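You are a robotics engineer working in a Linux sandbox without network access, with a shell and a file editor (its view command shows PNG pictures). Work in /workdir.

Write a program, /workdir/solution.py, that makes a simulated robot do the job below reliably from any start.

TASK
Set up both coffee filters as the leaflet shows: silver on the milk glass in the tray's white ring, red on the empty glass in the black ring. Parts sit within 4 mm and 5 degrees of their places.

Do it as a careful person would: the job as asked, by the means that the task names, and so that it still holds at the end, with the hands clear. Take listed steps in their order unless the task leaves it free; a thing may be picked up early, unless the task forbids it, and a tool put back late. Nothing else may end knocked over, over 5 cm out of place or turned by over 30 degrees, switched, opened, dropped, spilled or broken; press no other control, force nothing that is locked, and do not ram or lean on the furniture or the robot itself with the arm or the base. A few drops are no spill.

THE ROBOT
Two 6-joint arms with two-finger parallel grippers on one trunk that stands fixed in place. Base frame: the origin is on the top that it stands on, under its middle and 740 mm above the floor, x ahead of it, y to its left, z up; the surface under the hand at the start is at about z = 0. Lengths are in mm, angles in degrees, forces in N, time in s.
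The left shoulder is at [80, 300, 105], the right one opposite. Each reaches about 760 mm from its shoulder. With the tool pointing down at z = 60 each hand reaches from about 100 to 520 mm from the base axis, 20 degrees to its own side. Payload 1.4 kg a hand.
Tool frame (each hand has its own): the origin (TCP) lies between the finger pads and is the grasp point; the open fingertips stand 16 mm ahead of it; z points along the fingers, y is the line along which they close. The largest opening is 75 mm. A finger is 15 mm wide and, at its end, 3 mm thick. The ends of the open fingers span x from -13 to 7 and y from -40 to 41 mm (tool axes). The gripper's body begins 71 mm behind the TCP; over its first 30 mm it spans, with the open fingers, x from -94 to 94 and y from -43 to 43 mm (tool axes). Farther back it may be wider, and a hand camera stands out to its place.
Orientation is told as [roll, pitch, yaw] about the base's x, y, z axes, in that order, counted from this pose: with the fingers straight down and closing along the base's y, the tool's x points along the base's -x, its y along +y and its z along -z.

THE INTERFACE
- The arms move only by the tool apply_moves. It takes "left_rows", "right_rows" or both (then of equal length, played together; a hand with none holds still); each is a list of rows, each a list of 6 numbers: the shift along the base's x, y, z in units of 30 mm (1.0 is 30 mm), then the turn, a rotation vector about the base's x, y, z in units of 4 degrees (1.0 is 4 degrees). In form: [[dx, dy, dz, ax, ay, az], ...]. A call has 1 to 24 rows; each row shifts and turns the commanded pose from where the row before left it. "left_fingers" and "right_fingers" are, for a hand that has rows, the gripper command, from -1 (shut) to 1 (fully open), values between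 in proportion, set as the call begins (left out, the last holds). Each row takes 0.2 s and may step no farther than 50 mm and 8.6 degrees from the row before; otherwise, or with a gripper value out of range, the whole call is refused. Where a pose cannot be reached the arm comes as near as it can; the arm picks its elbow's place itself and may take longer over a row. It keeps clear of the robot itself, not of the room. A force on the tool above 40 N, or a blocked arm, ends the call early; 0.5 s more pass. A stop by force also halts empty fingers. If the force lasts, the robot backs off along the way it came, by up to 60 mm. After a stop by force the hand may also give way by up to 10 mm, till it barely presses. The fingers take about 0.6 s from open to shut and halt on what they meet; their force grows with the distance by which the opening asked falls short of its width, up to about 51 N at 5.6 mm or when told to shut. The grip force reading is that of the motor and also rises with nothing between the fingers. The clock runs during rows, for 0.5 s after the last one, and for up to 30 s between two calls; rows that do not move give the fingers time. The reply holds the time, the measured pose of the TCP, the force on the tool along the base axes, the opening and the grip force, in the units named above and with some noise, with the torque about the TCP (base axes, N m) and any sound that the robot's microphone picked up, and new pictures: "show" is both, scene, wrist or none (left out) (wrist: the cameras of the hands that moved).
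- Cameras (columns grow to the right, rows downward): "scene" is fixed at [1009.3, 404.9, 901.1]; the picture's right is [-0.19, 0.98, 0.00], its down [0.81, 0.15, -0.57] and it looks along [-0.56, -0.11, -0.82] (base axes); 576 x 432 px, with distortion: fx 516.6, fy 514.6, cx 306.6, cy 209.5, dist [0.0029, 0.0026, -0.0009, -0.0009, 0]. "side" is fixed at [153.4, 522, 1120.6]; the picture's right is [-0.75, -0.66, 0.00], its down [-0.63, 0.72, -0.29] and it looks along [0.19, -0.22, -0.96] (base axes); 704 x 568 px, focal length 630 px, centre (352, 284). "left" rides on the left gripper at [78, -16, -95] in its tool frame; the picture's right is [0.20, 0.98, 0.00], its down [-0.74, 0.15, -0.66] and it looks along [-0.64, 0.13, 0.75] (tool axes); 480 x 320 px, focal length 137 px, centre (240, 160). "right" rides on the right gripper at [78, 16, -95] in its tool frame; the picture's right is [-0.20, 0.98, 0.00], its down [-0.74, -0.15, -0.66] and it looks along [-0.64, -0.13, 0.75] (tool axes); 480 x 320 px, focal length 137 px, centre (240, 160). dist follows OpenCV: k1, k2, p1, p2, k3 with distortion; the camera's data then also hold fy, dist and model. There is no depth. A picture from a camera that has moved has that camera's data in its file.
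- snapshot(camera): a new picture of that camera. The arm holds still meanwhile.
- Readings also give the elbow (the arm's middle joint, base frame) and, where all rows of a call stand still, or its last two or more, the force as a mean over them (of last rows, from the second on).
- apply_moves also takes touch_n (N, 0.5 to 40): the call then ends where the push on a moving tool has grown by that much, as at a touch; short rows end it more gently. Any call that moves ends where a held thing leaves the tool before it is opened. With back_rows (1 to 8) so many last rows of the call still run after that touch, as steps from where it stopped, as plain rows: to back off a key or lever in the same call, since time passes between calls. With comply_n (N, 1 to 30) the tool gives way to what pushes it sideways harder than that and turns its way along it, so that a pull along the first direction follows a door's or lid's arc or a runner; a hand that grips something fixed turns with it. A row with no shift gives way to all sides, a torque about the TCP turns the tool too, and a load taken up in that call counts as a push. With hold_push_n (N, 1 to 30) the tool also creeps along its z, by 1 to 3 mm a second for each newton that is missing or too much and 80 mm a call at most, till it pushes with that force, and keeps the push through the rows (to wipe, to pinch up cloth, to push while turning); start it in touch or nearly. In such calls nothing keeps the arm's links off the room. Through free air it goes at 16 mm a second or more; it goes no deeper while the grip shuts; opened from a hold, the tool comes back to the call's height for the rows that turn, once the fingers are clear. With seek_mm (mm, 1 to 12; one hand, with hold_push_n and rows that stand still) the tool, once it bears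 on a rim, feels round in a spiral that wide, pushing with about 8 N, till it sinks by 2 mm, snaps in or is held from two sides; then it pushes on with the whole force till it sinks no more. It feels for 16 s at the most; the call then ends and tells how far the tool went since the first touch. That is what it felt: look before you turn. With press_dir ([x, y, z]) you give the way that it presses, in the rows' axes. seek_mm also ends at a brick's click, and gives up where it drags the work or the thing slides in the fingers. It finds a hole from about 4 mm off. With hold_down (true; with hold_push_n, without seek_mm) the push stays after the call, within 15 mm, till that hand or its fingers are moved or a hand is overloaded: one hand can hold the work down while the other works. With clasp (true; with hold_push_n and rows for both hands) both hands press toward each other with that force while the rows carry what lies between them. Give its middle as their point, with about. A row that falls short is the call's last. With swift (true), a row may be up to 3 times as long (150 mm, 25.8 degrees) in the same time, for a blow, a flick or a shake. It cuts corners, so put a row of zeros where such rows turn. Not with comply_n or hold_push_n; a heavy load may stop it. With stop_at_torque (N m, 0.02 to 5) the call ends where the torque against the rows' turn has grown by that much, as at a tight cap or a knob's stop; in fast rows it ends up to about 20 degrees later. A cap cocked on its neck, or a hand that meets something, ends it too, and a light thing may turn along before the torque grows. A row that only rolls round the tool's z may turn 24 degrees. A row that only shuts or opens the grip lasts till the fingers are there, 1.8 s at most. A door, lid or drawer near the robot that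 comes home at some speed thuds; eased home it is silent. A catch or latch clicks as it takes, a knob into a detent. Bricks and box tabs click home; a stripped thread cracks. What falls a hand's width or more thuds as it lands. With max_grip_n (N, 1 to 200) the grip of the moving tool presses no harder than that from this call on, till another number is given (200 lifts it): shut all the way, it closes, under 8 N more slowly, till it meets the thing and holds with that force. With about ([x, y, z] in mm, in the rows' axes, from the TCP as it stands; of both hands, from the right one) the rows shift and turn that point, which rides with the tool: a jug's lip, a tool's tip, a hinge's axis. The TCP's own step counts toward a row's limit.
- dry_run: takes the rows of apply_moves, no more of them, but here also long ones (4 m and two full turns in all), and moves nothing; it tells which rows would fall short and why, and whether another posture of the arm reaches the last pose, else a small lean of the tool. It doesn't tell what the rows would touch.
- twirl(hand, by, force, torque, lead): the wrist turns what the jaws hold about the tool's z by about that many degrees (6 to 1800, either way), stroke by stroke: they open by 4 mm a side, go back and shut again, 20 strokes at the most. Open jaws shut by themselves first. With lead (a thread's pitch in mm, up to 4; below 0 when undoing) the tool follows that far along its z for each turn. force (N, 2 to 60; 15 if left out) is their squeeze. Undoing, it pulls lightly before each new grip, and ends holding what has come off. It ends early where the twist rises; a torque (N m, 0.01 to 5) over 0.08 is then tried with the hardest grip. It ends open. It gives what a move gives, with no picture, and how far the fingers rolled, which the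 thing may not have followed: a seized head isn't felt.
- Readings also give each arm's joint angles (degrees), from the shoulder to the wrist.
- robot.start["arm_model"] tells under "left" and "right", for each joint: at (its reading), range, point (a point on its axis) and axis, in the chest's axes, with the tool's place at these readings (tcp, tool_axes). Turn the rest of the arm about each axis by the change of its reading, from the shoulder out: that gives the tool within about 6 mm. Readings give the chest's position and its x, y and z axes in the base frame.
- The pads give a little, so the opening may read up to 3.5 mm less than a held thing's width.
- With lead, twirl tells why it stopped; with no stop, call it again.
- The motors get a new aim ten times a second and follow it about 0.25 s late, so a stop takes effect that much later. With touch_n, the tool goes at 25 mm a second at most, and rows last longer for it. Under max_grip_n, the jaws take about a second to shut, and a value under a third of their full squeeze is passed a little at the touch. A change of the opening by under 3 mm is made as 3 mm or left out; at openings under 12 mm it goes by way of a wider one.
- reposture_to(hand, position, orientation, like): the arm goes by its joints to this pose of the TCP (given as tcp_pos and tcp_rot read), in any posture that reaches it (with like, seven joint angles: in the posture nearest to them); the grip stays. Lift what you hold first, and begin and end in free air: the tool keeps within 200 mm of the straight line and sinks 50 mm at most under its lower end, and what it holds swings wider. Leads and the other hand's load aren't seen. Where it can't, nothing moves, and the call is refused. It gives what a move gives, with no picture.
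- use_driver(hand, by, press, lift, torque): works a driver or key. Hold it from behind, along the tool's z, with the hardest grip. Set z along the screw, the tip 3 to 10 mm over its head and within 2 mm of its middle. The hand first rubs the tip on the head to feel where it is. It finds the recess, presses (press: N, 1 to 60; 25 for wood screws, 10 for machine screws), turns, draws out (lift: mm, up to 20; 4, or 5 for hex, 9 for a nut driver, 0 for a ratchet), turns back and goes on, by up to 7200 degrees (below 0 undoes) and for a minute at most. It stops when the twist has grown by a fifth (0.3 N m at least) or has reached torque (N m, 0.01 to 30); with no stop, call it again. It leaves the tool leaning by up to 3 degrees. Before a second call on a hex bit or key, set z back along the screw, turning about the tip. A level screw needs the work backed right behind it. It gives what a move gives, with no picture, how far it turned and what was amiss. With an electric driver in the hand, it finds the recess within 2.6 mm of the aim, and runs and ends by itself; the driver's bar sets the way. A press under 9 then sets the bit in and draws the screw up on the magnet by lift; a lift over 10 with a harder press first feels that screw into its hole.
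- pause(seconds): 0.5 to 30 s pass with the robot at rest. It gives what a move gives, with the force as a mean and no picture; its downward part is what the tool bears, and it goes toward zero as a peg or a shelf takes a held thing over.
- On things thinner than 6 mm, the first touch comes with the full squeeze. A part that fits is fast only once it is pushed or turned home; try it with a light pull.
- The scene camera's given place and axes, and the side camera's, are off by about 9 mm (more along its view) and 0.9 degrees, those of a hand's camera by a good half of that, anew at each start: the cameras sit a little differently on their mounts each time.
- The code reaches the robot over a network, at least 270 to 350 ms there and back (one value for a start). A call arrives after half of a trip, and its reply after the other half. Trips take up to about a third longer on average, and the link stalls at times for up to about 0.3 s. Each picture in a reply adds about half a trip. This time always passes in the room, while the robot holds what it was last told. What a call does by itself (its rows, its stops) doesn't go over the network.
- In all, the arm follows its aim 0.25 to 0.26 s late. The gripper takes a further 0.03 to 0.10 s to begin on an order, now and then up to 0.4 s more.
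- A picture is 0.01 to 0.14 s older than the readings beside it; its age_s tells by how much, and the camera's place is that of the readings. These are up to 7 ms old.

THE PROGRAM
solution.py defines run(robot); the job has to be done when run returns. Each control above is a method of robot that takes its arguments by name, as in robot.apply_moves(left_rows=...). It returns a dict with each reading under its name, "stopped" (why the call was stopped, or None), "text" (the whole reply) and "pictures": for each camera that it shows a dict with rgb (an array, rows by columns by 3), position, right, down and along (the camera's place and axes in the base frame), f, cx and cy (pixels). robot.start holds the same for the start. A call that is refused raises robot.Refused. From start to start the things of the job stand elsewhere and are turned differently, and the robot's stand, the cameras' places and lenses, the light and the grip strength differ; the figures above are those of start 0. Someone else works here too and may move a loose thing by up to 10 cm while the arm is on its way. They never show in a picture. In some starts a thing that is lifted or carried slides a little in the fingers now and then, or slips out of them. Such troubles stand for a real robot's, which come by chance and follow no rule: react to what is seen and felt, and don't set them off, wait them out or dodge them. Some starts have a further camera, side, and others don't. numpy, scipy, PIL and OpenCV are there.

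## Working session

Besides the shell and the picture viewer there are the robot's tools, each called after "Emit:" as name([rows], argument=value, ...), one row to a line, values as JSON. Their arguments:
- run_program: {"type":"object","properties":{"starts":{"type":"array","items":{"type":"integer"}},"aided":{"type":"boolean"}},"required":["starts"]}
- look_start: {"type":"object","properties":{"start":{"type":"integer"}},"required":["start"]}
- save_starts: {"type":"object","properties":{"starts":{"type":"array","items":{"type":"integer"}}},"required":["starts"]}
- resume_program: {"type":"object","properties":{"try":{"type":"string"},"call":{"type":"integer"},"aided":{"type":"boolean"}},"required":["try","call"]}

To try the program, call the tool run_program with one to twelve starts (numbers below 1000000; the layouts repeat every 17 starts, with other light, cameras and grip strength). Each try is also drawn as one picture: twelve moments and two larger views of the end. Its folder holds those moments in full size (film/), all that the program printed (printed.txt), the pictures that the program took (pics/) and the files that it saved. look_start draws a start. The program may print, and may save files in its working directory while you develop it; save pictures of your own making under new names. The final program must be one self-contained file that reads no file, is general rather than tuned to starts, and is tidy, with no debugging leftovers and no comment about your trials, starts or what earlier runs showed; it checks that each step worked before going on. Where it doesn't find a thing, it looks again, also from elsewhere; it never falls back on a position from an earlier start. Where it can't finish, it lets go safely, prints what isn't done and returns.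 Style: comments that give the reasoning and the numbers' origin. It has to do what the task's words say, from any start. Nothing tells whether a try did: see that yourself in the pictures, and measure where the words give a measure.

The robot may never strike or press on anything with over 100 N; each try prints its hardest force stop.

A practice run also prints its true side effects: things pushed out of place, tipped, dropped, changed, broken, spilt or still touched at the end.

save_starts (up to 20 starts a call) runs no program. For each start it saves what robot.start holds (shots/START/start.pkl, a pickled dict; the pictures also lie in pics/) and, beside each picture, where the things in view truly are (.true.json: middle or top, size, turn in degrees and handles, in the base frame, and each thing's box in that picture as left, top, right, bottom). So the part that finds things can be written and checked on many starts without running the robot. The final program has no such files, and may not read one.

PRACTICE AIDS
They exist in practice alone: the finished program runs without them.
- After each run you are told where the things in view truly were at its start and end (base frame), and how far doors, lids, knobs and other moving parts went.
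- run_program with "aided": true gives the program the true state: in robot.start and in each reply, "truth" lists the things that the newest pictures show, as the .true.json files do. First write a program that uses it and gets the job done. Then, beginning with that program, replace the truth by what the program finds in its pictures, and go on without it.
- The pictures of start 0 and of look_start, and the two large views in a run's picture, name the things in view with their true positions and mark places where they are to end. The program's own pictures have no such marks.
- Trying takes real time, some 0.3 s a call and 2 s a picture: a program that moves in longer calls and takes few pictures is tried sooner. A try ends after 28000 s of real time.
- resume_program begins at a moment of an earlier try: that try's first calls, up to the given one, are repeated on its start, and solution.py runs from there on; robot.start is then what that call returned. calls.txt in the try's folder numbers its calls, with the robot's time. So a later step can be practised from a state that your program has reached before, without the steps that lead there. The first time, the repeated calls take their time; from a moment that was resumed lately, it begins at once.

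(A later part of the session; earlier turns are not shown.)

```bash
cd /workdir; cat src/b_see.py
```

```text
# ---------------------------------------------------------------------------------------
# The parts.  All are bodies of revolution; points are (radius, height above the underside),
# measured in close pictures.
# ---------------------------------------------------------------------------------------
NEAR, FAR, ALL = 1, -1, 0


class Shape:
    """section: the solid's cross-section; circles: the edges that show, with the half that
    does; walls: mantles that give a straight outline; spots: where which colour lies, as
    (colour, radius, height, angle to either side of the camera's direction)."""

    def __init__(self, section, circles, walls, spots, clear=False):
        self.section, self.circles, self.walls, self.spots = np.array(section, float), circles, walls, spots
        self.radius, self.height = self.section.max(0)
        self.middle = np.mean([z for _, z, _ in circles])
        solid = np.zeros((400, 240), np.uint8)                       # cells of 0.25 mm
        if not clear:
            cv2.fillPoly(solid, [np.int32(self.section * 64)], 1, shift=4)
        self.solid = cv2.erode(solid, np.ones((3, 3), np.uint8))

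    def hides(self, points, eye):
        """Whether the part lies between these points and the eye (in its own frame)."""
        steps = points[:, None] + unit(eye - points)[:, None] * np.arange(1.0, 100)[:, None]
        r, z = norm(steps[..., :2]) * 4, steps[..., 2] * 4
        return self.solid[np.int32(np.clip(z, 0, 399)), np.int32(np.clip(r, 0, 239))].any(1)

    def outline(self, eye, count, sunk=None):
        """Points and tangents of the edges that show from the eye, with the part sunk so far
        into another."""
        facing, away = np.arctan2(eye[1], eye[0]), norm(eye[:2])
        points, tangents = [], []
        for r, z, half in self.circles:
            n = count if r > 15 else count // 3
            a = (np.arange(n) + 0.5) * 2 * np.pi / n
            a = facing + a[half * (np.cos(a) * away - r) >= 0]
            points.append(np.c_[r * np.cos(a), r * np.sin(a), z + 0 * a])
            tangents.append(np.c_[-np.sin(a), np.cos(a), 0 * a])
        for r0, z0, r1, z1 in self.walls:
            slope = (r1 - r0) / (z1 - z0)
            graze = (r0 + slope * (eye[2] - z0)) / away
            n = max(2, int((z1 - z0) * count / 200))
            z = z0 + (np.arange(n) + 0.5) * (z1 - z0) / n
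            for a in facing + np.arccos(graze) * np.array([1, -1]) if abs(graze) < 1 else ():
                out = np.array([np.cos(a), np.sin(a), 0])
                points.append(np.outer(r0 + slope * (z - z0), out) + np.outer(z, UP))
                tangents.append(np.tile(slope * out + UP, (n, 1)))
        points, tangents = np.vstack(points), np.vstack(tangents)
        shown = ~self.hides(points, eye) & (points[:, 2] >= (sunk or 0))
        return points[shown], tangents[shown]


def circle(radius, height, angles):
    angles = np.radians(angles)
    return np.c_[radius * np.cos(angles), radius * np.sin(angles), height + 0 * angles]


def glass(filling):
    milk = [(23.2, 28, ALL)] if filling == 'milk' else []
    return Shape([(0, 0), (24.1, 0), (29, 82), (0, 82)],
                 [(29, 82, ALL), (26.2, 82, ALL), (28.4, 73, NEAR), (28.7, 77, NEAR), (24.1, 0, NEAR)] + milk,
                 [(24.1, 0, 29, 82)], [(filling, 10, 28, 150), ('band', 28.5, 75, 50), ('table', 35, 0, 90)], True)


def ring(colour):
    return Shape([(28.6, 0), (32, 0), (32, 10), (28.6, 10)],
                 [(32, 0, ALL), (32, 10, ALL), (28.6, 10, ALL), (28.6, 0, ALL)], [],
                 [(colour, 30.3, 9, 160), ('wood', 43, 0, 110), ('wood', 0, 2, 0)])


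def filter_parts(colour, paint, wall):
    saucer = Shape([(0, 0), (24, 0), (24, 7), (42, 7), (42, 9), (29.4, 9), (29.4, 18), (27.8, 18), (27.8, 8), (0, 8)],
                   [(42, 7, NEAR), (42, 9, FAR), (29.4, 9, ALL), (29.4, 18, ALL), (27.8, 18, ALL), (27.8, 8, ALL)],
                   [(29.4, 9, 29.4, 18)], [(paint, 36, 9, 120), (paint, 10, 14, 150), ('table', 52, 0, 110)])
    chamber = Shape([(0, 0), (24.6, 0), (25, 52), (23.8, 52), (23.8, 16.4), (0, 16.4)],
                    [(24.6, 0, ALL), (25.9, 52, FAR), (23.8, 52, ALL), (23.8, 16.4, ALL)],
                    [(24.7, 0, 25, 52)], [(wall, 25, 24, 50), ('dark', 10, 52, 150), ('table', 35, 0, 90)])
    tamper = Shape([(0, 0), (22.7, 0), (22.7, 2), (2.9, 2), (2.9, 25), (5.9, 25), (5.9, 38), (0, 38)],
                   [(22.7, 0, NEAR), (22.7, 2, FAR), (5.4, 38, FAR)], [(2.9, 2, 2.9, 25), (5.9, 25, 5.9, 38)],
                   [(paint, 15, 2, 140), (wall, 0, 32, 0), ('table', 31, 0, 120)])
    lid = Shape([(0, 0), (22, 0), (22, 7), (28.4, 7), (28.4, 8.3), (6.9, 13), (6.9, 31), (0, 31)],
                [(28.4, 7.5, NEAR), (28.4, 8.3, FAR), (5.9, 13, NEAR), (5.9, 31, FAR)], [(6.9, 13, 6.9, 31)],
                [(paint, 21, 10, 120), ('black', 0, 25, 0), ('table', 38, 0, 110)])
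    return {f'{colour} {kind}': shape for kind, shape in
            (('saucer', saucer), ('chamber', chamber), ('tamper', tamper), ('lid', lid))}


PARTS = {'milk glass': glass('milk'), 'empty glass': glass('clear'),
         **filter_parts('silver', 'pale', 'steel'), **filter_parts('red', 'red', 'red')}
RINGS = {'white ring': ring('white'), 'black ring': ring('black')}
SHAPES = {**PARTS, **RINGS}
TRAY_FLOOR = 9.0

# Colours are told from that of the table top, which takes out each camera's cast and gain:
# ranges of log(red / green), log(blue / green) and log(green), less the table's.
COLOURS = {'table': [(-9, 0.15), (-0.15, 9), (-9, 9)], 'red': [(0.9, 9), (-9, 9), (-9, 9)],
           'pale': [(0.27, 0.65), (-0.18, 9), (-0.4, 9)], 'steel': [(0.15, 0.75), (-0.3, 9), (-9, 9)],
           'dark': [(0.28, 9), (-9, 9), (-9, -0.3)], 'black': [(0.2, 0.85), (-0.22, 9), (-9, -0.4)],
           'white': [(0.25, 0.6), (-0.15, 9), (0, 9)], 'wood': [(0.5, 1.0), (-9, -0.16), (-9, 9)],
           'milk': [(0.27, 0.6), (-0.25, -0.08), (0, 9)], 'band': [(-9, 0.35), (-9, -0.1), (-9, -0.1)],
           'clear': [(0.12, 0.5), (-0.09, 9), (-0.3, 0.3)], 'paper': [(0.35, 0.65), (-0.16, 9), (0.05, 9)]}


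def likeness(tint, colour):
    """1 within the colour's ranges, fading out beyond them."""
    low, high = np.float32(COLOURS[colour]).T
    beyond = np.maximum(np.maximum(low - tint, tint - high), 0) / np.float32([0.08, 0.05, 0.15])
    return np.exp(-0.5 * (beyond ** 2).sum(-1))


@lru_cache(None)
def template(name, elevation, sunk):
    """Outline and spots as seen from 250 mm along +x, so many degrees above the table.  Colours
    are needed only to tell the parts apart while they stand on the table (sunk is None)."""
    shape = SHAPES[name]
    eye = turn(1, -elevation) @ [250, 0, 0] + shape.middle * UP
    spots = [(colour, circle(r, z, np.linspace(-spread, spread, 6 if r else 1)))
             for colour, r, z, spread in (shape.spots if sunk is None else [])]
    return *shape.outline(eye, 24, sunk), spots


def finger_corners(width):
    """Corners of both fingers in tool axes: wedges, straight on the camera's side."""
    corners = np.array([[7, 0, 16], [-5, 0, 16], [7, 3, 16], [-5, 3, 16], [7, 6, -2], [-41, 0, -20],
                        [-80, 0, -45], [-98, 0, -55], [-98, 20, -55], [7, 26, -42], [7, 26, -66], [7, 0, -66]])
    return [(corners + [0, width / 2, 0]) * [1, sign, 1] for sign in (1, -1)]


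def skin(held):
    """Points on the outside of a held part, in tool axes."""
    points = np.vstack([circle(r, z, np.arange(0, 360, 22.5)) for r, z in SHAPES[held.name].section if r > 20])
    return held.place + points @ frame_about(held.axis).T


def box_corners(x, y, z):
    return np.array([[a, b, c] for a in x for b in y for c in z], float)


def sample(image, pixels, how=cv2.INTER_LINEAR):
    """Values of an image at an (n, m, 2) array of pixels; 0 outside it."""
    pixels = np.float32(np.clip(pixels, -9, 9999))
    return np.concatenate([cv2.remap(image, pixels[i:i + 30000], None, how) for i in range(0, len(pixels), 30000)])


def raw_tint(rgb):
    log = np.log(cv2.GaussianBlur(np.float32(rgb), (0, 0), 0.6) + 6)
    return np.dstack([log[..., 0] - log[..., 1], log[..., 2] - log[..., 1], log[..., 1]])


class View:
    """One picture of a hand camera, with the means to find the parts in it."""

    def __init__(self, arm, picture):
        self.arm, self.q, self.slack, self.width = arm, arm.q, arm.slack, arm.width
        self.f, self.centre = picture['f'], np.array([picture['cx'], picture['cy']]) - 0.5
        self.rgb, self.kept = picture['rgb'], {}
        self.place()

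    def place(self, held=None):
        """Takes up the arm's newest calibration, and marks where the hand and its load are in the way."""
        self.eye, self.lens = self.arm.camera(self.q, self.slack)
        self.tcp, self.axes = self.arm.tool(self.q, self.slack)
        self.open = np.ones(self.rgb.shape[:2], np.float32)
        body = [box_corners((-98, 7), (-44, 44), (-56, -70)), box_corners((-75, -12), (-46, 46), (-60, -140))]
        for corners in finger_corners(self.width) + body + ([skin(held)] if held else []):
            self.cover(self.tcp + corners @ self.axes.T)
        return self

    def cover(self, points):
        """Leaves out the pixels of a convex body, and 3 more all round."""
        points = points[(points - self.eye) @ self.lens[2] > 5]
        if len(points) > 2:
            hull = cv2.convexHull(np.int32(np.clip(self.pixels(points), -5000, 5000) * 16))
            cv2.fillConvexPoly(self.open, hull, 0, shift=4)
            cv2.polylines(self.open, [hull], True, 0, 6, shift=4)

    def table_tint(self):
        """The table is the least red thing in the half of the picture that looks down."""
        tint = raw_tint(self.rgb)[:len(self.rgb) // 2].reshape(-1, 3)
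        return np.median(tint[tint[:, 0] < np.percentile(tint[:, 0], 35)], axis=0)

    def develop(self, table):
        """Colours relative to the table, and each pixel's edge direction as a doubled angle."""
        own = self.table_tint()
        if abs(own[0] - table[0]) < 0.08:
            table = np.r_[table[:2], own[2]]                 # exposure differs between pictures
        self.tint = raw_tint(self.rgb) - np.float32(table)
        self.image = cv2.GaussianBlur(np.float32(self.rgb), (0, 0), 0.6) * np.float32(150 / np.exp(table[2]))
        smooth = cv2.GaussianBlur(self.image, (0, 0), 0.6)
        gx, gy = (cv2.Sobel(smooth, -1, i, 1 - i, scale=1 / 8) for i in (1, 0))
        xx, yy, xy = (gx * gx).sum(2), (gy * gy).sum(2), (gx * gy).sum(2)
        self.grain = max(3.0, 2.5 * np.sqrt(np.percentile(xx + yy, 30)))
        self.edges = np.dstack([xx - yy, 2 * xy]) / np.float32(xx + yy + self.grain ** 2)[..., None]
        return self

    def moved_since(self, earlier, held):
        """Whether the edges on a held part, which rides with the camera, have moved by a pixel."""
        on_part = self.place().open - self.place(held).open
        pattern = (earlier.edges * on_part[..., None])[8:-8, 8:-8]
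        match = cv2.matchTemplate(self.edges, pattern, cv2.TM_CCORR)
        log('   match', np.array(np.unravel_index(match.argmax(), match.shape)) - 8, match.max() / match[8, 8], match[8, 8] / (pattern ** 2).sum())  # DEV
        return match.max() > 1.1 * match[8, 8]       # a pixel's shift costs about a tenth of the match

    def pixels(self, points):
        seen = (points - self.eye) @ self.lens.T
        return seen[..., :2] / np.maximum(seen[..., 2:], 1) * self.f + self.centre

    def ground(self, pixels, height=0.0):
        """Where the rays of these pixels meet a level plane (far away if they do not)."""
        rays = np.c_[(pixels - self.centre) / self.f, np.ones(len(pixels))] @ self.lens
        return self.eye + rays * ((height - self.eye[2]) / np.minimum(rays[:, 2], -1e-3))[:, None]

    def shows(self, points):
        return sample(self.open, self.pixels(points)[:, None])[:, 0] > 0.5

    def across(self, points, tangents):
        """Pixels of outline points, and the outline's normals there."""
        pixels = self.pixels(points)
        return pixels, unit(self.pixels(points + 0.5 * tangents) - pixels)[..., ::-1] * [-1, 1]

    def agreement(self, pixels, normals):
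        """How well the picture's edges follow outlines (0 to 1), and what share is in view."""
        edges, seen = sample(self.edges, pixels), sample(self.open, pixels)
        x, y = normals[..., 0], normals[..., 1]
        total = (seen * (edges[..., 0] * (x * x - y * y) + edges[..., 1] * 2 * x * y)).sum(1)
        return total / np.maximum(seen.sum(1), 0.4 * seen.shape[1]), seen.mean(1)

    def scores(self, name, places, sunk=None):
        """How much the picture looks like this part upright at each place, and the share in view."""
        to_eye = self.eye - places - SHAPES[name].middle * UP
        elevations = np.int32(np.degrees(np.arcsin(unit(to_eye)[:, 2])) // 6 * 6 + 3)
        scores, shares = np.zeros((2, len(places)))
        for elevation in np.unique(elevations):
            points, tangents, spots = template(name, int(elevation), sunk)
            chosen = np.flatnonzero(elevations == elevation)
            facing = np.swapaxes(turn(2, bearing(to_eye[chosen])), 1, 2)
            colours = np.ones(len(chosen))
            for colour, spot in spots:
                pixels = self.pixels(places[chosen, None] + spot @ facing)
                seen = sample(self.open, pixels)
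                match = (seen * likeness(sample(self.tint, pixels), colour)).sum(1)
                colours *= np.sqrt(np.maximum((match + 0.1) / (seen.sum(1) + 0.15), 0.04))
            if len(places) > 1000:                    # in a wide search colour sifts first
                chosen, facing, colours = (a[colours > 0.3] for a in (chosen, facing, colours))
            if len(chosen):
                edges, shares[chosen] = self.agreement(*self.across(places[chosen, None] + points @ facing,
                                                                    tangents @ facing))
                scores[chosen] = np.maximum(edges, 0) * colours
        return scores, shares

    def best_near(self, name, place, reach, sunk=None):
        """The best place within reach of a guess, on a grid of about a pixel."""
        step = max(norm(place - self.eye) / self.f, reach / 25)
        steps = np.arange(-np.ceil(reach / step), np.ceil(reach / step) + 1) * step
        sight = place + SHAPES[name].middle * UP - self.eye
        if norm(sight) < 200 and abs(unit(sight)[2]) < 0.3:          # seen from the side, height tells most
            places = place + box_corners(steps, [0], 2 * steps) @ turn(2, bearing(sight) + 90).T
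        else:
            places = place + box_corners(steps, steps, [0])
        scores, shares = self.scores(name, places, sunk)
        best = np.argmax(scores * np.minimum(shares + 0.4, 1))
        return places[best], scores[best], shares[best]

    def best_pose(self, name, middle, axis, sunk, shifts, leans, pivot):
        """The fit of a part that may have shifted by any of the shifts and, about the pivot,
        turned by any of the leans (rotation vectors).  A smaller change is preferred a little."""
        shape, frame = SHAPES[name], frame_about(axis)
        points, tangents = shape.outline((self.eye - middle) @ frame + shape.middle * UP, 36, sunk)
        points, tangents = middle - pivot + (points - shape.middle * UP) @ frame.T, tangents @ frame.T
        turns, merits = Rotation.from_rotvec(leans, degrees=True).as_matrix(), []
        for turned in turns:
            pixels, normals = self.across(pivot + points @ turned.T + shifts[:, None], tangents @ turned.T)
            merits.append(self.agreement(pixels, normals)[0])
        merits = np.array(merits) - 0.004 * (norm(leans)[:, None] + norm(shifts))
        i, j = np.unravel_index(np.argmax(merits), merits.shape)
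        middle, axis = pivot + turns[i] @ (middle - pivot) + shifts[j], turns[i] @ axis
        return self.fit(name, middle - shape.middle * axis, axis, sunk, lean=4, shift=4)

    def guesses(self, name, count=3):
        """The likeliest places for a part on all the table in view, up to 750 mm away."""
        rows, columns = self.open.shape
        pixels = box_corners(np.arange(0, columns, 2), np.arange(0, rows, 2), [0])[:, :2]
        middle = SHAPES[name].middle
        places = self.ground(pixels, middle + (TRAY_FLOOR if name in RINGS else 0))
        busy = cv2.blur(norm(self.edges), (25, 25))[::2, ::2].T.ravel() > 0.12
        places = places[busy & (norm(places - self.eye) < 750) & self.shows(places)] - middle * UP
        scores, shares = self.scores(name, places)
        scores, found = scores * np.minimum(shares + 0.2, 1), []
        while len(found) < count and len(places) and scores.max() > 0.12:
            place = places[np.argmax(scores)]
            scores[norm(places - place) < 50] = 0
            found.append(self.best_near(name, place, 6))
        return found

    def guessed(self, name):
        """The guesses, searched for once and then kept by their pixels as calibration improves."""
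        middle = SHAPES[name].middle * UP
        if name not in self.kept:
            self.kept[name] = [(self.pixels(place + middle), (place + middle)[2], score, share)
                               for place, score, share in self.guesses(name)]
        return [(self.ground(pixel[None], height)[0] - middle, score, share)
                for pixel, height, score, share in self.kept[name]]

    def nearest_edges(self, pixels, normals, reach):
        """Distance along each normal to the edge nearby, and whether there is one."""
        steps = np.arange(-reach - 0.5, reach + 0.6, 0.25)
        values = sample(self.image, pixels[:, None] + normals[:, None] * steps[:, None], cv2.INTER_LANCZOS4)
        slope, steps = norm(values[:, 2:] - values[:, :-2]) * 2, steps[1:-1]
        left, mid, right = slope[:, :-2], slope[:, 1:-1], slope[:, 2:]
        merit = ((mid > left) & (mid >= right)) * np.minimum(mid, 25) * np.exp(-1.4 * (steps[1:-1] / reach) ** 2)
        left, mid, right = (a[np.arange(len(a)), merit.argmax(1)] for a in (left, mid, right))
        shift = steps[1 + merit.argmax(1)] + 0.125 * (left - right) / np.minimum(left - 2 * mid + right, -1e-6)
        return shift, (merit.max(1) > 0) & (mid > self.grain)

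    def fit(self, name, place, axis=UP, sunk=None, lean=1.5, shift=15.0, reaches=(2.0, 1.5, 1.0, 1.0)):
        """Fits a part's outline to the edges, from a guess that is good to about a pixel.

        lean and shift are how far the axis and the place may be from the guess.  The result
        has the spread of the part's middle, which is widest along the line of sight."""
        shape = SHAPES[name]
        first = frame = frame_about(axis)
        start = middle = place + shape.middle * axis
        change, prior = np.zeros(5), np.array([shift] * 3 + [lean] * 2) ** -2.0
        count = int(np.clip(9000 / norm(middle - self.eye), 24, 72))
        for reach in reaches:
            points, tangents = shape.outline((self.eye - middle) @ frame + shape.middle * UP, count, sunk)
            arms = (points - shape.middle * UP) @ frame.T
            pixels, normals = self.across(middle + arms, tangents @ frame.T)
            seen = sample(cv2.erode(self.open, None, borderValue=0, iterations=2), pixels[:, None])[:, 0] > 0.5
            misses, found = self.nearest_edges(pixels, normals, reach)
            depth = np.maximum((middle + arms - self.eye) @ self.lens[2], 1)
            pull = np.c_[normals * self.f, -(normals * (pixels - self.centre)).sum(1)] @ self.lens / depth[:, None]
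            slopes = np.c_[pull, np.radians(np.cross(arms, pull) @ first[:, :2])]
            step = np.zeros(5)
            for _ in range(4):                       # edges are good to half a pixel, some are strays
                weights = seen * found / 0.5 ** 2 / (1 + ((misses - slopes @ step) / (0.4 * reach)) ** 2)
                information = slopes.T @ (slopes * weights[:, None]) + np.diag(prior)
                step = np.linalg.solve(information, slopes.T @ (weights * misses) - prior * change)
            change += step
            middle, frame = start + change[:3], first @ twist(np.r_[change[3:], 0])
        quality, share = self.agreement(pixels[None], normals[None])
        return SimpleNamespace(name=name, view=self, middle=middle, axis=frame[:, 2],
                               place=middle - shape.middle * frame[:, 2], quality=quality[0], share=share[0],
                               spread=np.linalg.inv(information)[:3, :3])


def frame_about(axis):
    """Axes whose z is the given one."""
    across = unit(np.cross(axis, np.eye(3)[np.argmin(np.abs(axis))]))
    return np.c_[across, np.cross(axis, across), axis]
```

```bash
cd /workdir; cat src/c_map.py src/d_room.py
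```

```text
# ---------------------------------------------------------------------------------------
# The map: where the things are, fitted together with the arms' errors.
# ---------------------------------------------------------------------------------------
class Mark:
    """A thing at rest in one place.  Each sighting of it also calibrates the arm that saw it."""

    def __init__(self, name, place, level, seat=None, sunk=None):
        self.name, self.shape, self.place = name, SHAPES[name], np.array(place, float)
        self.level, self.seat, self.sunk = level, seat, sunk     # how high it rests, in what, and how deep
        self.sightings, self.amiss = [], False

    def add(self, fit):
        view = fit.view
        seen = view.lens @ (fit.middle - view.eye)
        # Beyond the edge noise: 0.3 px across, the arm's 0.3 mm, and 2.5 % in a depth told by size.
        spread = (view.lens @ fit.spread @ view.lens.T + np.outer(seen, seen) * 0.025 ** 2
                  + np.eye(3) * (0.3 ** 2 + (0.3 * norm(seen) / view.f) ** 2))
        self.sightings.append((view.arm, view.q, view.slack, seen, np.linalg.inv(np.linalg.cholesky(spread))))

    @property
    def middle(self):
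        return self.place + self.shape.middle * UP


def fused(fits, middle, spreads):
    """The best estimate of a part's middle from close fits and from where it is expected, give or
    take these spreads along x, y and z.  Close up, size tells the depth to about 1.2 %."""
    information, pull = np.diag(np.power(spreads, -2.0)), np.zeros(3)
    for fit in fits:
        sight = fit.middle - fit.view.eye
        depth = 0.05 if fit.name.endswith('tamper') else 0.012       # its bevel may pass for its edge
        weight = np.linalg.inv(fit.spread + np.outer(sight, sight) * depth ** 2 + 0.15 ** 2 * np.eye(3))
        information, pull = information + weight, pull + weight @ (fit.middle - middle)
    return middle + np.linalg.solve(information, pull)


def adjust(arms, marks, tolerances=(2.5, 2.5)):
    """Least squares over the arms' errors and the marks' places; sightings that miss by more
    than the tolerance (in their own spreads) count less and less."""
    marks, size = [mark for mark in marks if mark.sightings], len(USUAL)
    first = size * len(arms)
    for tolerance in tolerances:
        information = np.diag(np.r_[np.tile(SPREAD ** -2.0, len(arms)), np.tile([1e-6, 1e-6, 0.5 ** -2], len(marks))])
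        pull = -information @ np.concatenate([arm.errors - USUAL for arm in arms]
                                             + [(mark.place[2] - mark.level) * UP for mark in marks])
        for a, arm in enumerate(arms):
            rows = [(m, mark.middle, *sighting[1:])
                    for m, mark in enumerate(marks) for sighting in mark.sightings if sighting[0] is arm]
            if not rows:
                continue
            index, middles, q, slack, seen, scale = (np.array(column) for column in zip(*rows))
            trials = arm.errors + np.vstack([np.zeros(size), 1e-3 * np.eye(size)])
            eyes, lenses = arm.camera(q, slack, trials[:, None])
            misses = apply(scale, apply(lenses, middles - eyes) - seen)
            slopes = np.zeros((len(rows), 3, len(pull)))
            slopes[:, :, a * size:(a + 1) * size] = np.moveaxis(misses[1:] - misses[0], 0, -1) / 1e-3
            for row, m in enumerate(index):
                slopes[row, :, first + 3 * m:first + 3 * m + 3] = scale[row] @ lenses[0, row]
            weights = np.repeat(1 / (1 + (norm(misses[0]) / tolerance) ** 2), 3)
            slopes = slopes.reshape(-1, len(pull))
            information += slopes.T @ (slopes * weights[:, None])
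            pull -= slopes.T @ (weights * misses[0].ravel())
        step = np.linalg.solve(information, pull)
        for a, arm in enumerate(arms):
            arm.errors = arm.errors + step[a * size:(a + 1) * size]
        for mark, move in zip(marks, step[first:].reshape(-1, 3)):
            mark.place = mark.place + move


def level_of(name):
    return TRAY_FLOOR if name in RINGS else 0.0


def first_calibration(arms, views):
    """Each thing is there only once, so its surest guesses in different pictures belong together,
    although arms that are degrees off put them up to 100 mm apart."""
    marks = []
    for name in SHAPES:
        sure = [(view, place, score) for view in views for place, score, share in view.guessed(name)[:1]
                if score > 0.55 and share > 0.7]
        if sure:
            centre = max((place for _, place, _ in sure),
                         key=lambda c: sum(score ** 3 for _, place, score in sure if norm(place - c) < 60))
            marks.append(Mark(name, centre, level_of(name)))
            for view, place, _ in sure:
                if norm(place - centre) < 100:
                    marks[-1].add(view.fit(name, place, lean=4, shift=30, reaches=(3, 2, 1.5, 1)))
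    adjust(arms, marks, (60, 30, 15, 8, 4, 2.5, 2.5))


def evidence(views, name, place):
    """The three best pictures' say on a guess: a stain or a mirror image fits from one side only."""
    middle = (place + SHAPES[name].middle * UP)[None]
    found = [view.best_near(name, place, 2 + norm(place - view.eye) / 70) for view in views
             if norm(place - view.eye) < 800 and view.shows(middle)[0]]
    found = sorted(((score * min(1, share + 0.2), place) for place, score, share in found), key=lambda f: -f[0])[:3]
    weights = [weight * score for weight, (score, _) in zip((0.45, 0.33, 0.22), found)]
    if sum(weights) == 0:
        return 0, place
    return sum(weights), np.average([place for _, place in found], axis=0, weights=weights)


def has_room(name, place, marks):
    return all(norm((place - mark.place)[:2]) > SHAPES[name].radius + mark.shape.radius - 8 for mark in marks)


def identify(views, names, taken=()):
    """Marks for those of the named things that the pictures show, surest first, one to a place."""
    options, marks = [], {}
    for name in names:
        tried = []
        guesses = [guess for view in views for guess in view.guessed(name)]
        for place, score, _ in sorted(guesses, key=lambda guess: -guess[1] * guess[2]):
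            if len(tried) < 8 and all(norm(place - other) > 15 for other in tried):
                tried.append(place)
                options.append((name, *evidence(views, name, place)))
    for name, score, place in sorted(options, key=lambda option: -option[1]):
        if name not in marks and score > 0.4 and has_room(name, place, [*marks.values(), *taken]):
            marks[name] = Mark(name, place, level_of(name))
            marks[name].score = score  # DEV
    return marks


def measure(view, mark, reach=2.0, share=0.6):
    """The fit of a thing if that share of it shows within reach of its mark, else None.  Close up
    its outline alone counts, as a glint on the metal may hide its colour."""
    distance = norm(mark.place - view.eye)
    sunk = mark.sunk or (0 if distance < 240 else None)
    if distance > 520 or view.scores(mark.name, mark.place[None], sunk)[1] < share - 0.1:
        return None
    place, score, shown = view.best_near(mark.name, mark.place, reach + distance / 70, sunk)
    if score < 0.4 or shown < share:
        log('  no', mark.name, 'score', score, 'shown', shown, 'dist', distance) if share < 0.6 else 0  # DEV
        return None
    fit = view.fit(mark.name, place, sunk=mark.sunk)
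    return fit if fit.quality > 0.45 else None


# ---------------------------------------------------------------------------------------
# The room: what the arms must stay clear of.
# ---------------------------------------------------------------------------------------
SHUT = 8.0          # opening of an idle hand: narrow, but the fingers do not press on each other


def leaflet_points(across, up):
    """Points in the plane of the A3 leaflet (420 x 297), which leans back over a 193 mm foot."""
    return np.array([[-96 + 0.452 * u, a, 0.892 * u] for a in across for u in up])


def find_leaflet(views):
    """Middle (x, y) and the direction of its back: white paper within its outline, none outside."""
    inside = leaflet_points(np.linspace(-200, 200, 7), (8, 70, 140))
    outside = np.vstack([leaflet_points((-228, 228), (10, 45, 80, 115, 150)),
                         box_corners([-114], np.linspace(-200, 200, 7), [0])])
    foot_edge, side_edges = leaflet_points(np.linspace(-200, 200, 11), [0]), leaflet_points((-210, 210), range(10, 290, 30))
    border = np.vstack([foot_edge, side_edges])
    along = np.array([[0, 1, 0]] * len(foot_edge) + [[0.452, 0, 0.892]] * len(side_edges))
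    papers = [cv2.GaussianBlur(likeness(view.tint, 'paper'), (0, 0), 1.5) for view in views]

    def merit(poses, with_edges):
        facing, middles = np.swapaxes(turn(2, poses[:, 2]), 1, 2), (poses * [1, 1, 0])[:, None]
        sums, counts = np.zeros((2, 3, len(poses)))
        for view, paper in zip(views, papers):
            for i, points in enumerate((inside, outside)):
                pixels = view.pixels(middles + points @ facing)
                seen = sample(view.open, pixels)
                sums[i] += (seen * sample(paper, pixels)).sum(1)
                counts[i] += seen.sum(1)
            if with_edges:
                agreement, share = view.agreement(*view.across(middles + border @ facing, along @ facing))
                sums[2] += agreement * share * len(border)
                counts[2] += share * len(border)
        return [1, -1, 1] @ (sums / (counts + 20))

    poses = box_corners(np.arange(350, 900, 20), np.arange(-500, 501, 20), np.arange(-66, 67, 6))
    best = poses[np.argmax(merit(poses, False))]
    for step in (8, 4, 2):
        poses = best + box_corners(*[np.arange(-4, 5) * step] * 3) * [1, 1, 0.25]
        merits = merit(poses, True)
        best = poses[np.argmax(merits)]
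    return best, merits.max()


def find_wall(views, leaflet):
    """Normal and distance of the table's far edge, where the wall rises.  The leaflet stands
    with its back to it, so the edge lies behind the leaflet and runs about the same way."""
    lines = box_corners(leaflet[2] + np.arange(-24, 25), np.arange(60, 400, 5), [0])
    frames = np.swapaxes(turn(2, lines[:, 0]), 1, 2)
    middles = leaflet * [1, 1, 0] + frames[:, 0] * lines[:, 1:2]
    contrast = np.zeros(len(lines))
    for view in views:
        table = likeness(view.tint, 'table')
        near, far = (view.pixels(middles[:, None] + box_corners([x], np.arange(-900, 901, 40), [0]) @ frames)
                     for x in (-15, 15))
        contrast += (sample(view.open, near) * sample(view.open, far) * (sample(table, near) - sample(table, far))).sum(1)
    best = np.argmax(contrast)
    return frames[best, 0], middles[best] @ frames[best, 0]


@lru_cache(None)
def hand_balls(side, width):
    """Balls (x, y, z, radius) in tool axes that fill the fingers, the body and the camera."""
    finger = np.array([[4, 1.5, 13, 3], [-3, 1.5, 13, 3], [1, 2, 4, 6], [-2, 4, -8, 9], [-4, 9, -25, 13],
                       [-5, 13, -48, 15], [-20, 4, -7, 6], [-32, 7, -22, 10], [-55, 9, -38, 12], [-85, 9, -56, 14]])
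    finger = finger + [0, width / 2, 0, 0]
    body = [[x, y, -74, 19] for x in (-80, -44, -10) for y in (-27, 0, 27)] + [[-44, 0, z, 32] for z in (-105, -135)]
    camera = [[81, -17 * side, -98, 16], [50, -11 * side, -102, 8], [20, -6 * side, -105, 8]]
    return np.vstack([finger, finger * [1, -1, 1, 1], body, camera])


def arm_balls(arm, q, width, held=None):
    """Middles and radii of balls that fill the arm, and what it holds, at any array of readings."""
    tcp, axes, points, directions = forward(arm.side, arm.true_joints(q))
    balls = hand_balls(arm.side, round(width))
    if held:
        balls = np.vstack([balls, np.insert(skin(held), 3, 1.0, axis=1)])
    _, shoulder, elbow, wrist, knuckle, _ = np.moveaxis(points, -2, 0)
    links = [knuckle, knuckle + 50 * arm.side * directions[..., 4, :], (shoulder + elbow) / 2]
    links += [elbow + (wrist - elbow) * part for part in np.linspace(0, 1, 5)]
    middles = np.concatenate([tcp[..., None, :] + balls[:, :3] @ np.swapaxes(axes, -1, -2), np.stack(links, -2)], -2)
    return arm.stand(middles), np.r_[balls[:, 3], [45.0] * len(links)]


def to_cylinder(points, centre, radius, top):
    out, up = np.hypot(points[..., 0] - centre[0], points[..., 1] - centre[1]) - radius, points[..., 2] - top
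    return np.hypot(np.maximum(out, 0), np.maximum(up, 0)) + np.minimum(np.maximum(out, up), 0)


class Room:
    def __init__(self):
        self.marks, self.leaflet, self.wall = {}, None, None
        self.parking = {}                    # where each arm waits while the other one works

    def distance(self, points, ignore=()):
        """From points to the nearest thing that stands on the table or behind it."""
        # The head's post stands on the origin and leans back; the arms' feet have flat plates.
        # Their radii include the distance that the robot keeps from itself.
        lean = points + np.maximum(points[..., 2:] - 60, 0) * [0.33, 0, 0]
        gaps = [to_cylinder(points, (0, 0), 52, 90), to_cylinder(lean, (0, 0), 32, 900)]
        for side in SIDE.values():
            gaps.append(to_cylinder(points, foot(side), 62, 128))
            gaps += [to_cylinder(points, foot(side) + [0, y, 0], 48, 5) for y in (-65, 65)]
        for name, mark in self.marks.items():
            if name not in ignore and name in PARTS:
                gaps.append(to_cylinder(points, mark.place, mark.shape.radius, mark.place[2] + mark.shape.height))
        if 'tray' not in ignore and all(name in self.marks for name in RINGS):
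            # The tray is 260 x 140 x 20 mm, with its rings on its long axis.
            white, black = (self.marks[name].place * [1, 1, 0] for name in RINGS)
            beyond = np.abs((points - (white + black) / 2) @ turn(2, bearing(black - white))) - [130, 70, 20]
            gaps.append(norm(np.maximum(beyond, 0)) + np.minimum(beyond.max(-1), 0))
        if self.leaflet is not None:
            x, y, z = np.moveaxis((points - self.leaflet * [1, 1, 0]) @ turn(2, self.leaflet[2]), -1, 0)
            beyond = np.stack([0.452 * z - 0.892 * (x + 96), np.abs(y) - 210, np.maximum(x - 96, z - 265)], -1)
            gaps.append(norm(np.maximum(beyond, 0)) + np.minimum(beyond.max(-1), 0) - 5)
        if self.wall is not None:
            # A shelf stands out from the wall above the height of the wrist.
            gaps.append(self.wall[1] - 15 - points @ self.wall[0] - np.clip(points[..., 2] - 370, 0, 70))
        return np.min(gaps, axis=0)

    def clearance(self, arm, q, width, held=None, ignore=()):
        """The least gap round the arm at each of these readings, and its lowest point."""
        middles, radii = arm_balls(arm, q, width, held)
        lowest = (middles[..., 2] - radii).min(-1)
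        # The upper arm rises from its own foot, so that ball is left out here.
        gaps = np.delete(self.distance(middles, ignore) - radii, -6, -1).min(-1)
        other = next(other for other in self.parking if other is not arm)
        for middle, radius in zip(*arm_balls(other, self.parking[other], SHUT)):
            if (radius > 14 or radius == 6) and norm(middles - middle).min() < 150:
                gaps = np.minimum(gaps, (norm(middles - middle) - radii).min(-1) - radius - 15)
        # The table's height is known best of all, so a small gap to it counts for more.
        return np.minimum(gaps, 3 * lowest + 6), lowest

    def route(self, arm, goal, chance):
        """Joint readings to pass on the way to goal, or None: the cheapest path through random
        poses, where narrow gaps and low flight cost extra.  Legs are tested only when needed."""
        ends = np.array([arm.q, goal])
        tcp, axes = arm.tool(ends)
        out = tcp - foot(arm.side)
        azimuths, count = bearing(out), 240
        # Turning the tool about the vertical alone keeps what it holds upright.
        which, azimuth = chance.integers(2, size=count), chance.uniform(azimuths.min() - 20, azimuths.max() + 20, count)
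        turned = turn(2, azimuth - azimuths[which] + chance.normal(0, 20, count)) @ axes[which]
        if not arm.held:
            turned[::3] = attitude(azimuth[::3], 25)
        radius, height = chance.uniform([170, 130], [max(400, *norm(out[:, :2])), 280], (count, 2)).T
        spots = foot(arm.side) + apply(turn(2, azimuth), np.c_[radius, 0 * radius, height])
        rises = box_corners([0, -0.06], [0], [30, 60, 100, 140])
        above = tcp[:, None] + out[:, None] * [1, 1, 0] * rises[:, :1] + rises * UP
        vias = np.vstack([arm.joints_for(spots, turned), arm.joints_for(above, axes[:, None]).reshape(-1, 6)])
        vias = vias[in_range(vias)]
        nodes = np.vstack([ends, vias[self.clearance(arm, vias, arm.width, arm.held)[0] > 12]])
        least = min(8, self.clearance(arm, ends, arm.width, arm.held)[0].min() - 3)
        lengths = norm((nodes[:, None] - nodes) * [6, 6, 5, 3, 2, 1.5]) + 1          # about mm at the tool
        costs, tested = lengths + 60, np.zeros(lengths.shape, bool)
        for _ in range(400):
            before, path = dijkstra(costs, indices=0, return_predecessors=True)[1], [1]
            while path[0] > 0:
                path.insert(0, before[path[0]])
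            legs = [leg for leg in zip(path, path[1:]) if not tested[leg]]
            if path[0] < 0 or not legs:
                return nodes[path[1:]] if path[0] == 0 else None
            for a, b in legs:
                q = np.linspace(nodes[a], nodes[b], int(lengths[a, b] / 15) + 3)
                gaps, lowest = self.clearance(arm, q, arm.width, arm.held)
                extra = (np.maximum(35 - gaps, 0) / 8) ** 2 + np.maximum(100 - lowest, 0) / 40
                if arm.held:
                    upright = (arm.tool(q)[1] @ arm.held.axis)[:, 2]
                    extra += 200 * np.maximum(upright[[0, -1]].min() - upright, 0)
                costs[a, b] = costs[a, b] + lengths[a, b] * extra.mean() if gaps.min() > least else np.inf
                tested[a, b] = True
        return None
```

```bash
cd /workdir; cat src/f_plan.py
```

```text
# ---------------------------------------------------------------------------------------
# Planning the grips.  The hand comes from above with the fingers closing level; as the parts
# are round, it may take a part from one side and set it down from another.
# ---------------------------------------------------------------------------------------
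def kind(pads, height, width, opening, seat, level, depth, play=0.0, cant=0.0, short=0.0):
    """pads: the point between the pads that comes to lie at this height of the part, which has
    this width there; seat: what takes it, at which level above its own underside, how deep, and
    how far off its middle the part may well be aimed."""
    return SimpleNamespace(pads=np.array(pads, float), height=height, width=width, opening=opening,
                           seat=seat, level=level, depth=depth, play=play, cant=cant, short=short)


# In the leaflet's order.  A saucer's collar is only 9 mm high, so the very tips take it.
KINDS = {'glass': kind((0, 0, 0), 70, 56, 75, 'ring', 0, 10),
         'saucer': kind((2, 0, 14), 14.2, 59, 75, 'glass', 75, 7, 0.4),
         'chamber': kind((0, 0, 0), 44, 50, 72, 'saucer', 8.7, 9.3, 1.0),
         'tamper': kind((1, 0, 10), 34, 12, 36, 'chamber', 16.4, 32, cant=26, short=14),
         'lid': kind((1, 0, 10), 25, 14, 36, 'chamber', 45.7, 6.5)}
FILTERS = [{'ring': f'{ring} ring', 'glass': f'{filling} glass',
            **{part: f'{colour} {part}' for part in ('saucer', 'chamber', 'tamper', 'lid')}}
           for ring, filling, colour in (('white', 'milk', 'silver'), ('black', 'empty', 'red'))]
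SWINGS = np.arange(-110, 111, 10.0)      # headings of the hand, from straight away from its foot
FAR_OUT = 600                            # from a foot; farther out the hand must tilt by more than this:
STEEP = 40                               # with more tilt the camera sees a seat too flat to aim by


def kind_of(name):
    return KINDS[name.split()[1]]


def gripped(name, axes, by_tips, roll):
    """How an upright part lies in the hand that takes it with these tool axes.  The lower finger
    of a rolled hand shoves a knob toward the pads' straight edge, so it starts farther from that."""
    part, axis = kind_of(name), axes.T @ UP
    pads = np.array([part.pads[0] - roll / 9, 0, max(part.pads[2], 11 * by_tips)])
    return SimpleNamespace(name=name, axis=axis, pads=pads, place=pads - part.height * axis)


def headed(arm, place, axes):
    """These tool axes, turned about the vertical to each of the headings round a place."""
    return turn(2, bearing(place - foot(arm.side)) + SWINGS - bearing(-axes[:, 0] + axes[:, 2])) @ axes


class Planner:
    def __init__(self, arms, room):
        self.arms, self.room, self.failures = arms, room, []

    def best(self, arm, name, axes, held, place, depth, ignore):
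        """The best heading at which the hand has the part at this place, or None.  A part comes
        straight down into a seat of that depth; on the table the hand comes in aslant."""
        axes = headed(arm, place, axes)
        tcp = place - apply(axes, held.place)
        away = (depth + 25) * UP + 0 * tcp if depth else 55 * unit(UP - axes[..., 2])
        if depth and not name.endswith('glass'):     # from straight above, it would hide its seat
            away = away + 26 * unit((axes[..., 2] - axes[..., 0]) * [1, 1, 0])
        q = arm.joints_for(tcp + np.multiply.outer([0, 0.5, 1], away), axes)
        usable = np.flatnonzero(in_range(q).all(0))
        if not len(usable):
            return None
        q, part = q[:, usable], kind_of(name)
        opening = min(part.opening, part.width + 12) if depth else part.opening
        gaps = np.minimum(self.room.clearance(arm, q, opening, None, ignore)[0].min(0),
                          self.room.clearance(arm, q[1:], part.width, held, ignore)[0].min(0))
        costs = np.where(gaps > 3, 40 / np.maximum(gaps, 3), np.inf) + (SWINGS[usable] / 50) ** 2
        # A nearly straight arm lands up to 20 mm off; a folded one, or a bent wrist, steers poorly.
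        elbow, wrist = q[0, :, 2], np.abs(q[0, :, 4] - 90)
        costs += (np.maximum([(48 - elbow) / 4, (elbow - 135) / 12, (wrist - 40) / 12], 0) ** 2).sum(0)
        for failed_arm, failed in self.failures:           # a second try comes from another side
            costs += 4 * (failed_arm is arm) * (np.abs(q[0] - failed).max(1) < 12)
        i = np.argmin(costs)
        if np.isfinite(costs[i]):
            return SimpleNamespace(arm=arm, axes=axes[usable[i]], at=q[0, i], hover=q[2, i], cost=costs[i], gap=gaps[i])
        return None

    def picks(self, mark, ignore=()):
        """The ways to take a part, best first.  One near the end of the reach is taken by the
        fingertips of a nearly level hand, rolled if need be to keep the camera off the table."""
        rolls, found = range(0, 57, 4) if kind_of(mark.name).width < 20 else [0], []
        for arm in self.arms:
            ways = [(tilt, 0, False) for tilt in range(5, 56, 5)]
            if norm(mark.place - foot(arm.side)) > FAR_OUT:
                ways += [(tilt, roll, True) for tilt in np.arange(45, 78, 2.5) for roll in rolls]
            for tilt, roll, by_tips in ways:
                axes = attitude(0, tilt, roll * arm.side)
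                held = gripped(mark.name, axes, by_tips, roll)
                pick = self.best(arm, mark.name, axes, held, mark.place, 0, [mark.name, *ignore])
                if pick:
                    pick.mark, pick.held, pick.roll = mark, held, roll
                    pick.tilt = tilt  # DEV
                    pick.cost += abs(tilt - 10) / 8 + roll / 4 + by_tips
                    found.append(pick)
        return sorted(found, key=lambda pick: pick.cost)

    def free_spots(self, name, views):
        """Places that the pictures show to be bare table, with room for the part and a hand."""
        spots = box_corners(np.arange(100, 701, 25), np.arange(-750, 751, 25), [0])
        spots = spots[self.room.distance(spots) > SHAPES[name].radius + 30]
        around = spots[:, None] + circle(SHAPES[name].radius + 25, 0, np.arange(0, 360, 45))
        table, seen = np.zeros((2, *around.shape[:2]))
        for view in views:
            pixels = view.pixels(around)
            shown = sample(view.open, pixels) * (norm(around - view.eye) < 600)
            table, seen = table + shown * likeness(sample(view.tint, pixels), 'table'), seen + shown
        return spots[(table > 0.5 * np.maximum(seen, 1)).all(1)]

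    def pick(self, mark, seat, stack):
        """What to take next, and how: the wanted part, if possible so that it can go straight on to
        its seat, unless another one has to be moved first."""
        loose = [other for other in self.room.marks.values() if other.name in PARTS and not other.seat]
        # An arm stretched far out lies too low to pass over the filters, so such parts are fetched early.
        for other in loose:
            if min(norm(other.place - foot(arm.side)) for arm in self.arms) > FAR_OUT + 20:
                for pick in self.picks(other)[:1]:
                    if pick.gap > 8:
                        return pick
        picks = self.picks(mark, stack if mark.seat else ())
        for pick in picks:
            put = self.seat(pick.arm, pick.axes, pick.held, seat, stack)
            pick.cost += put.cost if put else 100
        if picks:
            return min(picks, key=lambda pick: pick.cost)
        for other in sorted(loose, key=lambda other: norm(other.place - mark.place))[:4]:
            if self.picks(mark, [other.name]):
                for pick in self.picks(other):
                    return pick
        raise Setback(f'no arm can take the {mark.name}')

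    def seat(self, arm, axes, held, place, stack):
        """The same for setting a part, which is upright with these tool axes, in its seat."""
        part = kind_of(held.name)
        axes = axes @ turn(1, -part.cant)
        if -axes[2, 2] < np.cos(np.radians(STEEP + 3)):
            return None
        return self.best(arm, held.name, axes, held, place + part.short * UP, part.depth, stack)

    def stage(self, arm, axes, server, views):
        """Where to set down what the arm holds, so that the server can take it well: 330 mm
        ahead of its foot, or up to 480 for a level hand, with room all round."""
        spots = self.free_spots(arm.held.name, views)
        out = spots - foot(server.side)
        ideal = np.interp(-axes[2, 2], (0.3, 0.85), (480, 330))
        rank = (np.abs(norm(out) - ideal) + 3 * np.maximum(np.abs(bearing(out) + 15 * server.side) - 45, 0)
                - 1.5 * np.minimum(self.room.distance(spots), 110))
        # If the camera would touch the table first, the part must land on its edge and rock upright.
        options = []
        for cant in (0, 5, 10, 15, 20):
            for i in np.argsort(rank):
                spot = spots[i] + SHAPES[arm.held.name].radius * np.radians(cant) * UP
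                if options and rank[i] / 30 + cant > min(options)[0]:
                    break
                put = self.best(arm, arm.held.name, axes @ turn(1, cant), arm.held, spot, 0, ())
                if put and self.room.distance(arm.camera(put.at)[0]) > 35:
                    options.append((rank[i] / 30 + cant + put.cost, len(options), put, spot))
        if options:
            return min(options)[2:]
        raise Setback(f'there is no room to set the {arm.held.name} down')

    def vantages(self, arm, points, count, view, chance):
        """Poses from which the camera sees most of the points, close and from different sides.
        The view tells which part of the picture the hand takes up."""
        centre, size = points.mean(0), 600
        tcp = centre + chance.uniform([-1, -1, 0], 1, (size, 3)) * [260, 260, 180] * chance.uniform(0.2, 1, (size, 1))
        tcp[:, 2] = np.maximum(tcp[:, 2] + 35, 120)
        heading = bearing(tcp - foot(arm.side)) + chance.uniform(-75, 75, size)
        q = arm.joints_for(tcp, attitude(heading, chance.uniform(0, 50, size)))
        q = q[in_range(q) & (q[:, 2] > 42)]
        q = q[self.room.clearance(arm, q, arm.width)[0] > 20] if len(q) else q
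        if not len(q):
            return []
        eyes, lenses = arm.camera(q)
        rays = points - eyes[:, None]
        seen = rays @ np.swapaxes(lenses, 1, 2)
        shown = sample(view.open, seen[..., :2] / np.maximum(seen[..., 2:], 1) * view.f + view.centre)
        steep = np.clip(-unit(rays)[..., 2], 0, 0.7)
        merits, poses = shown.mean(1) * (shown * steep / np.maximum(norm(rays), 140)).mean(1), []
        while len(poses) < count and merits.max() > 0:
            poses.append(q[np.argmax(merits)])
            sides = unit((centre - eyes) * [1, 1, 0])
            merits = merits * np.minimum(1 - sides @ sides[np.argmax(merits)], 0.6)
        return poses
```

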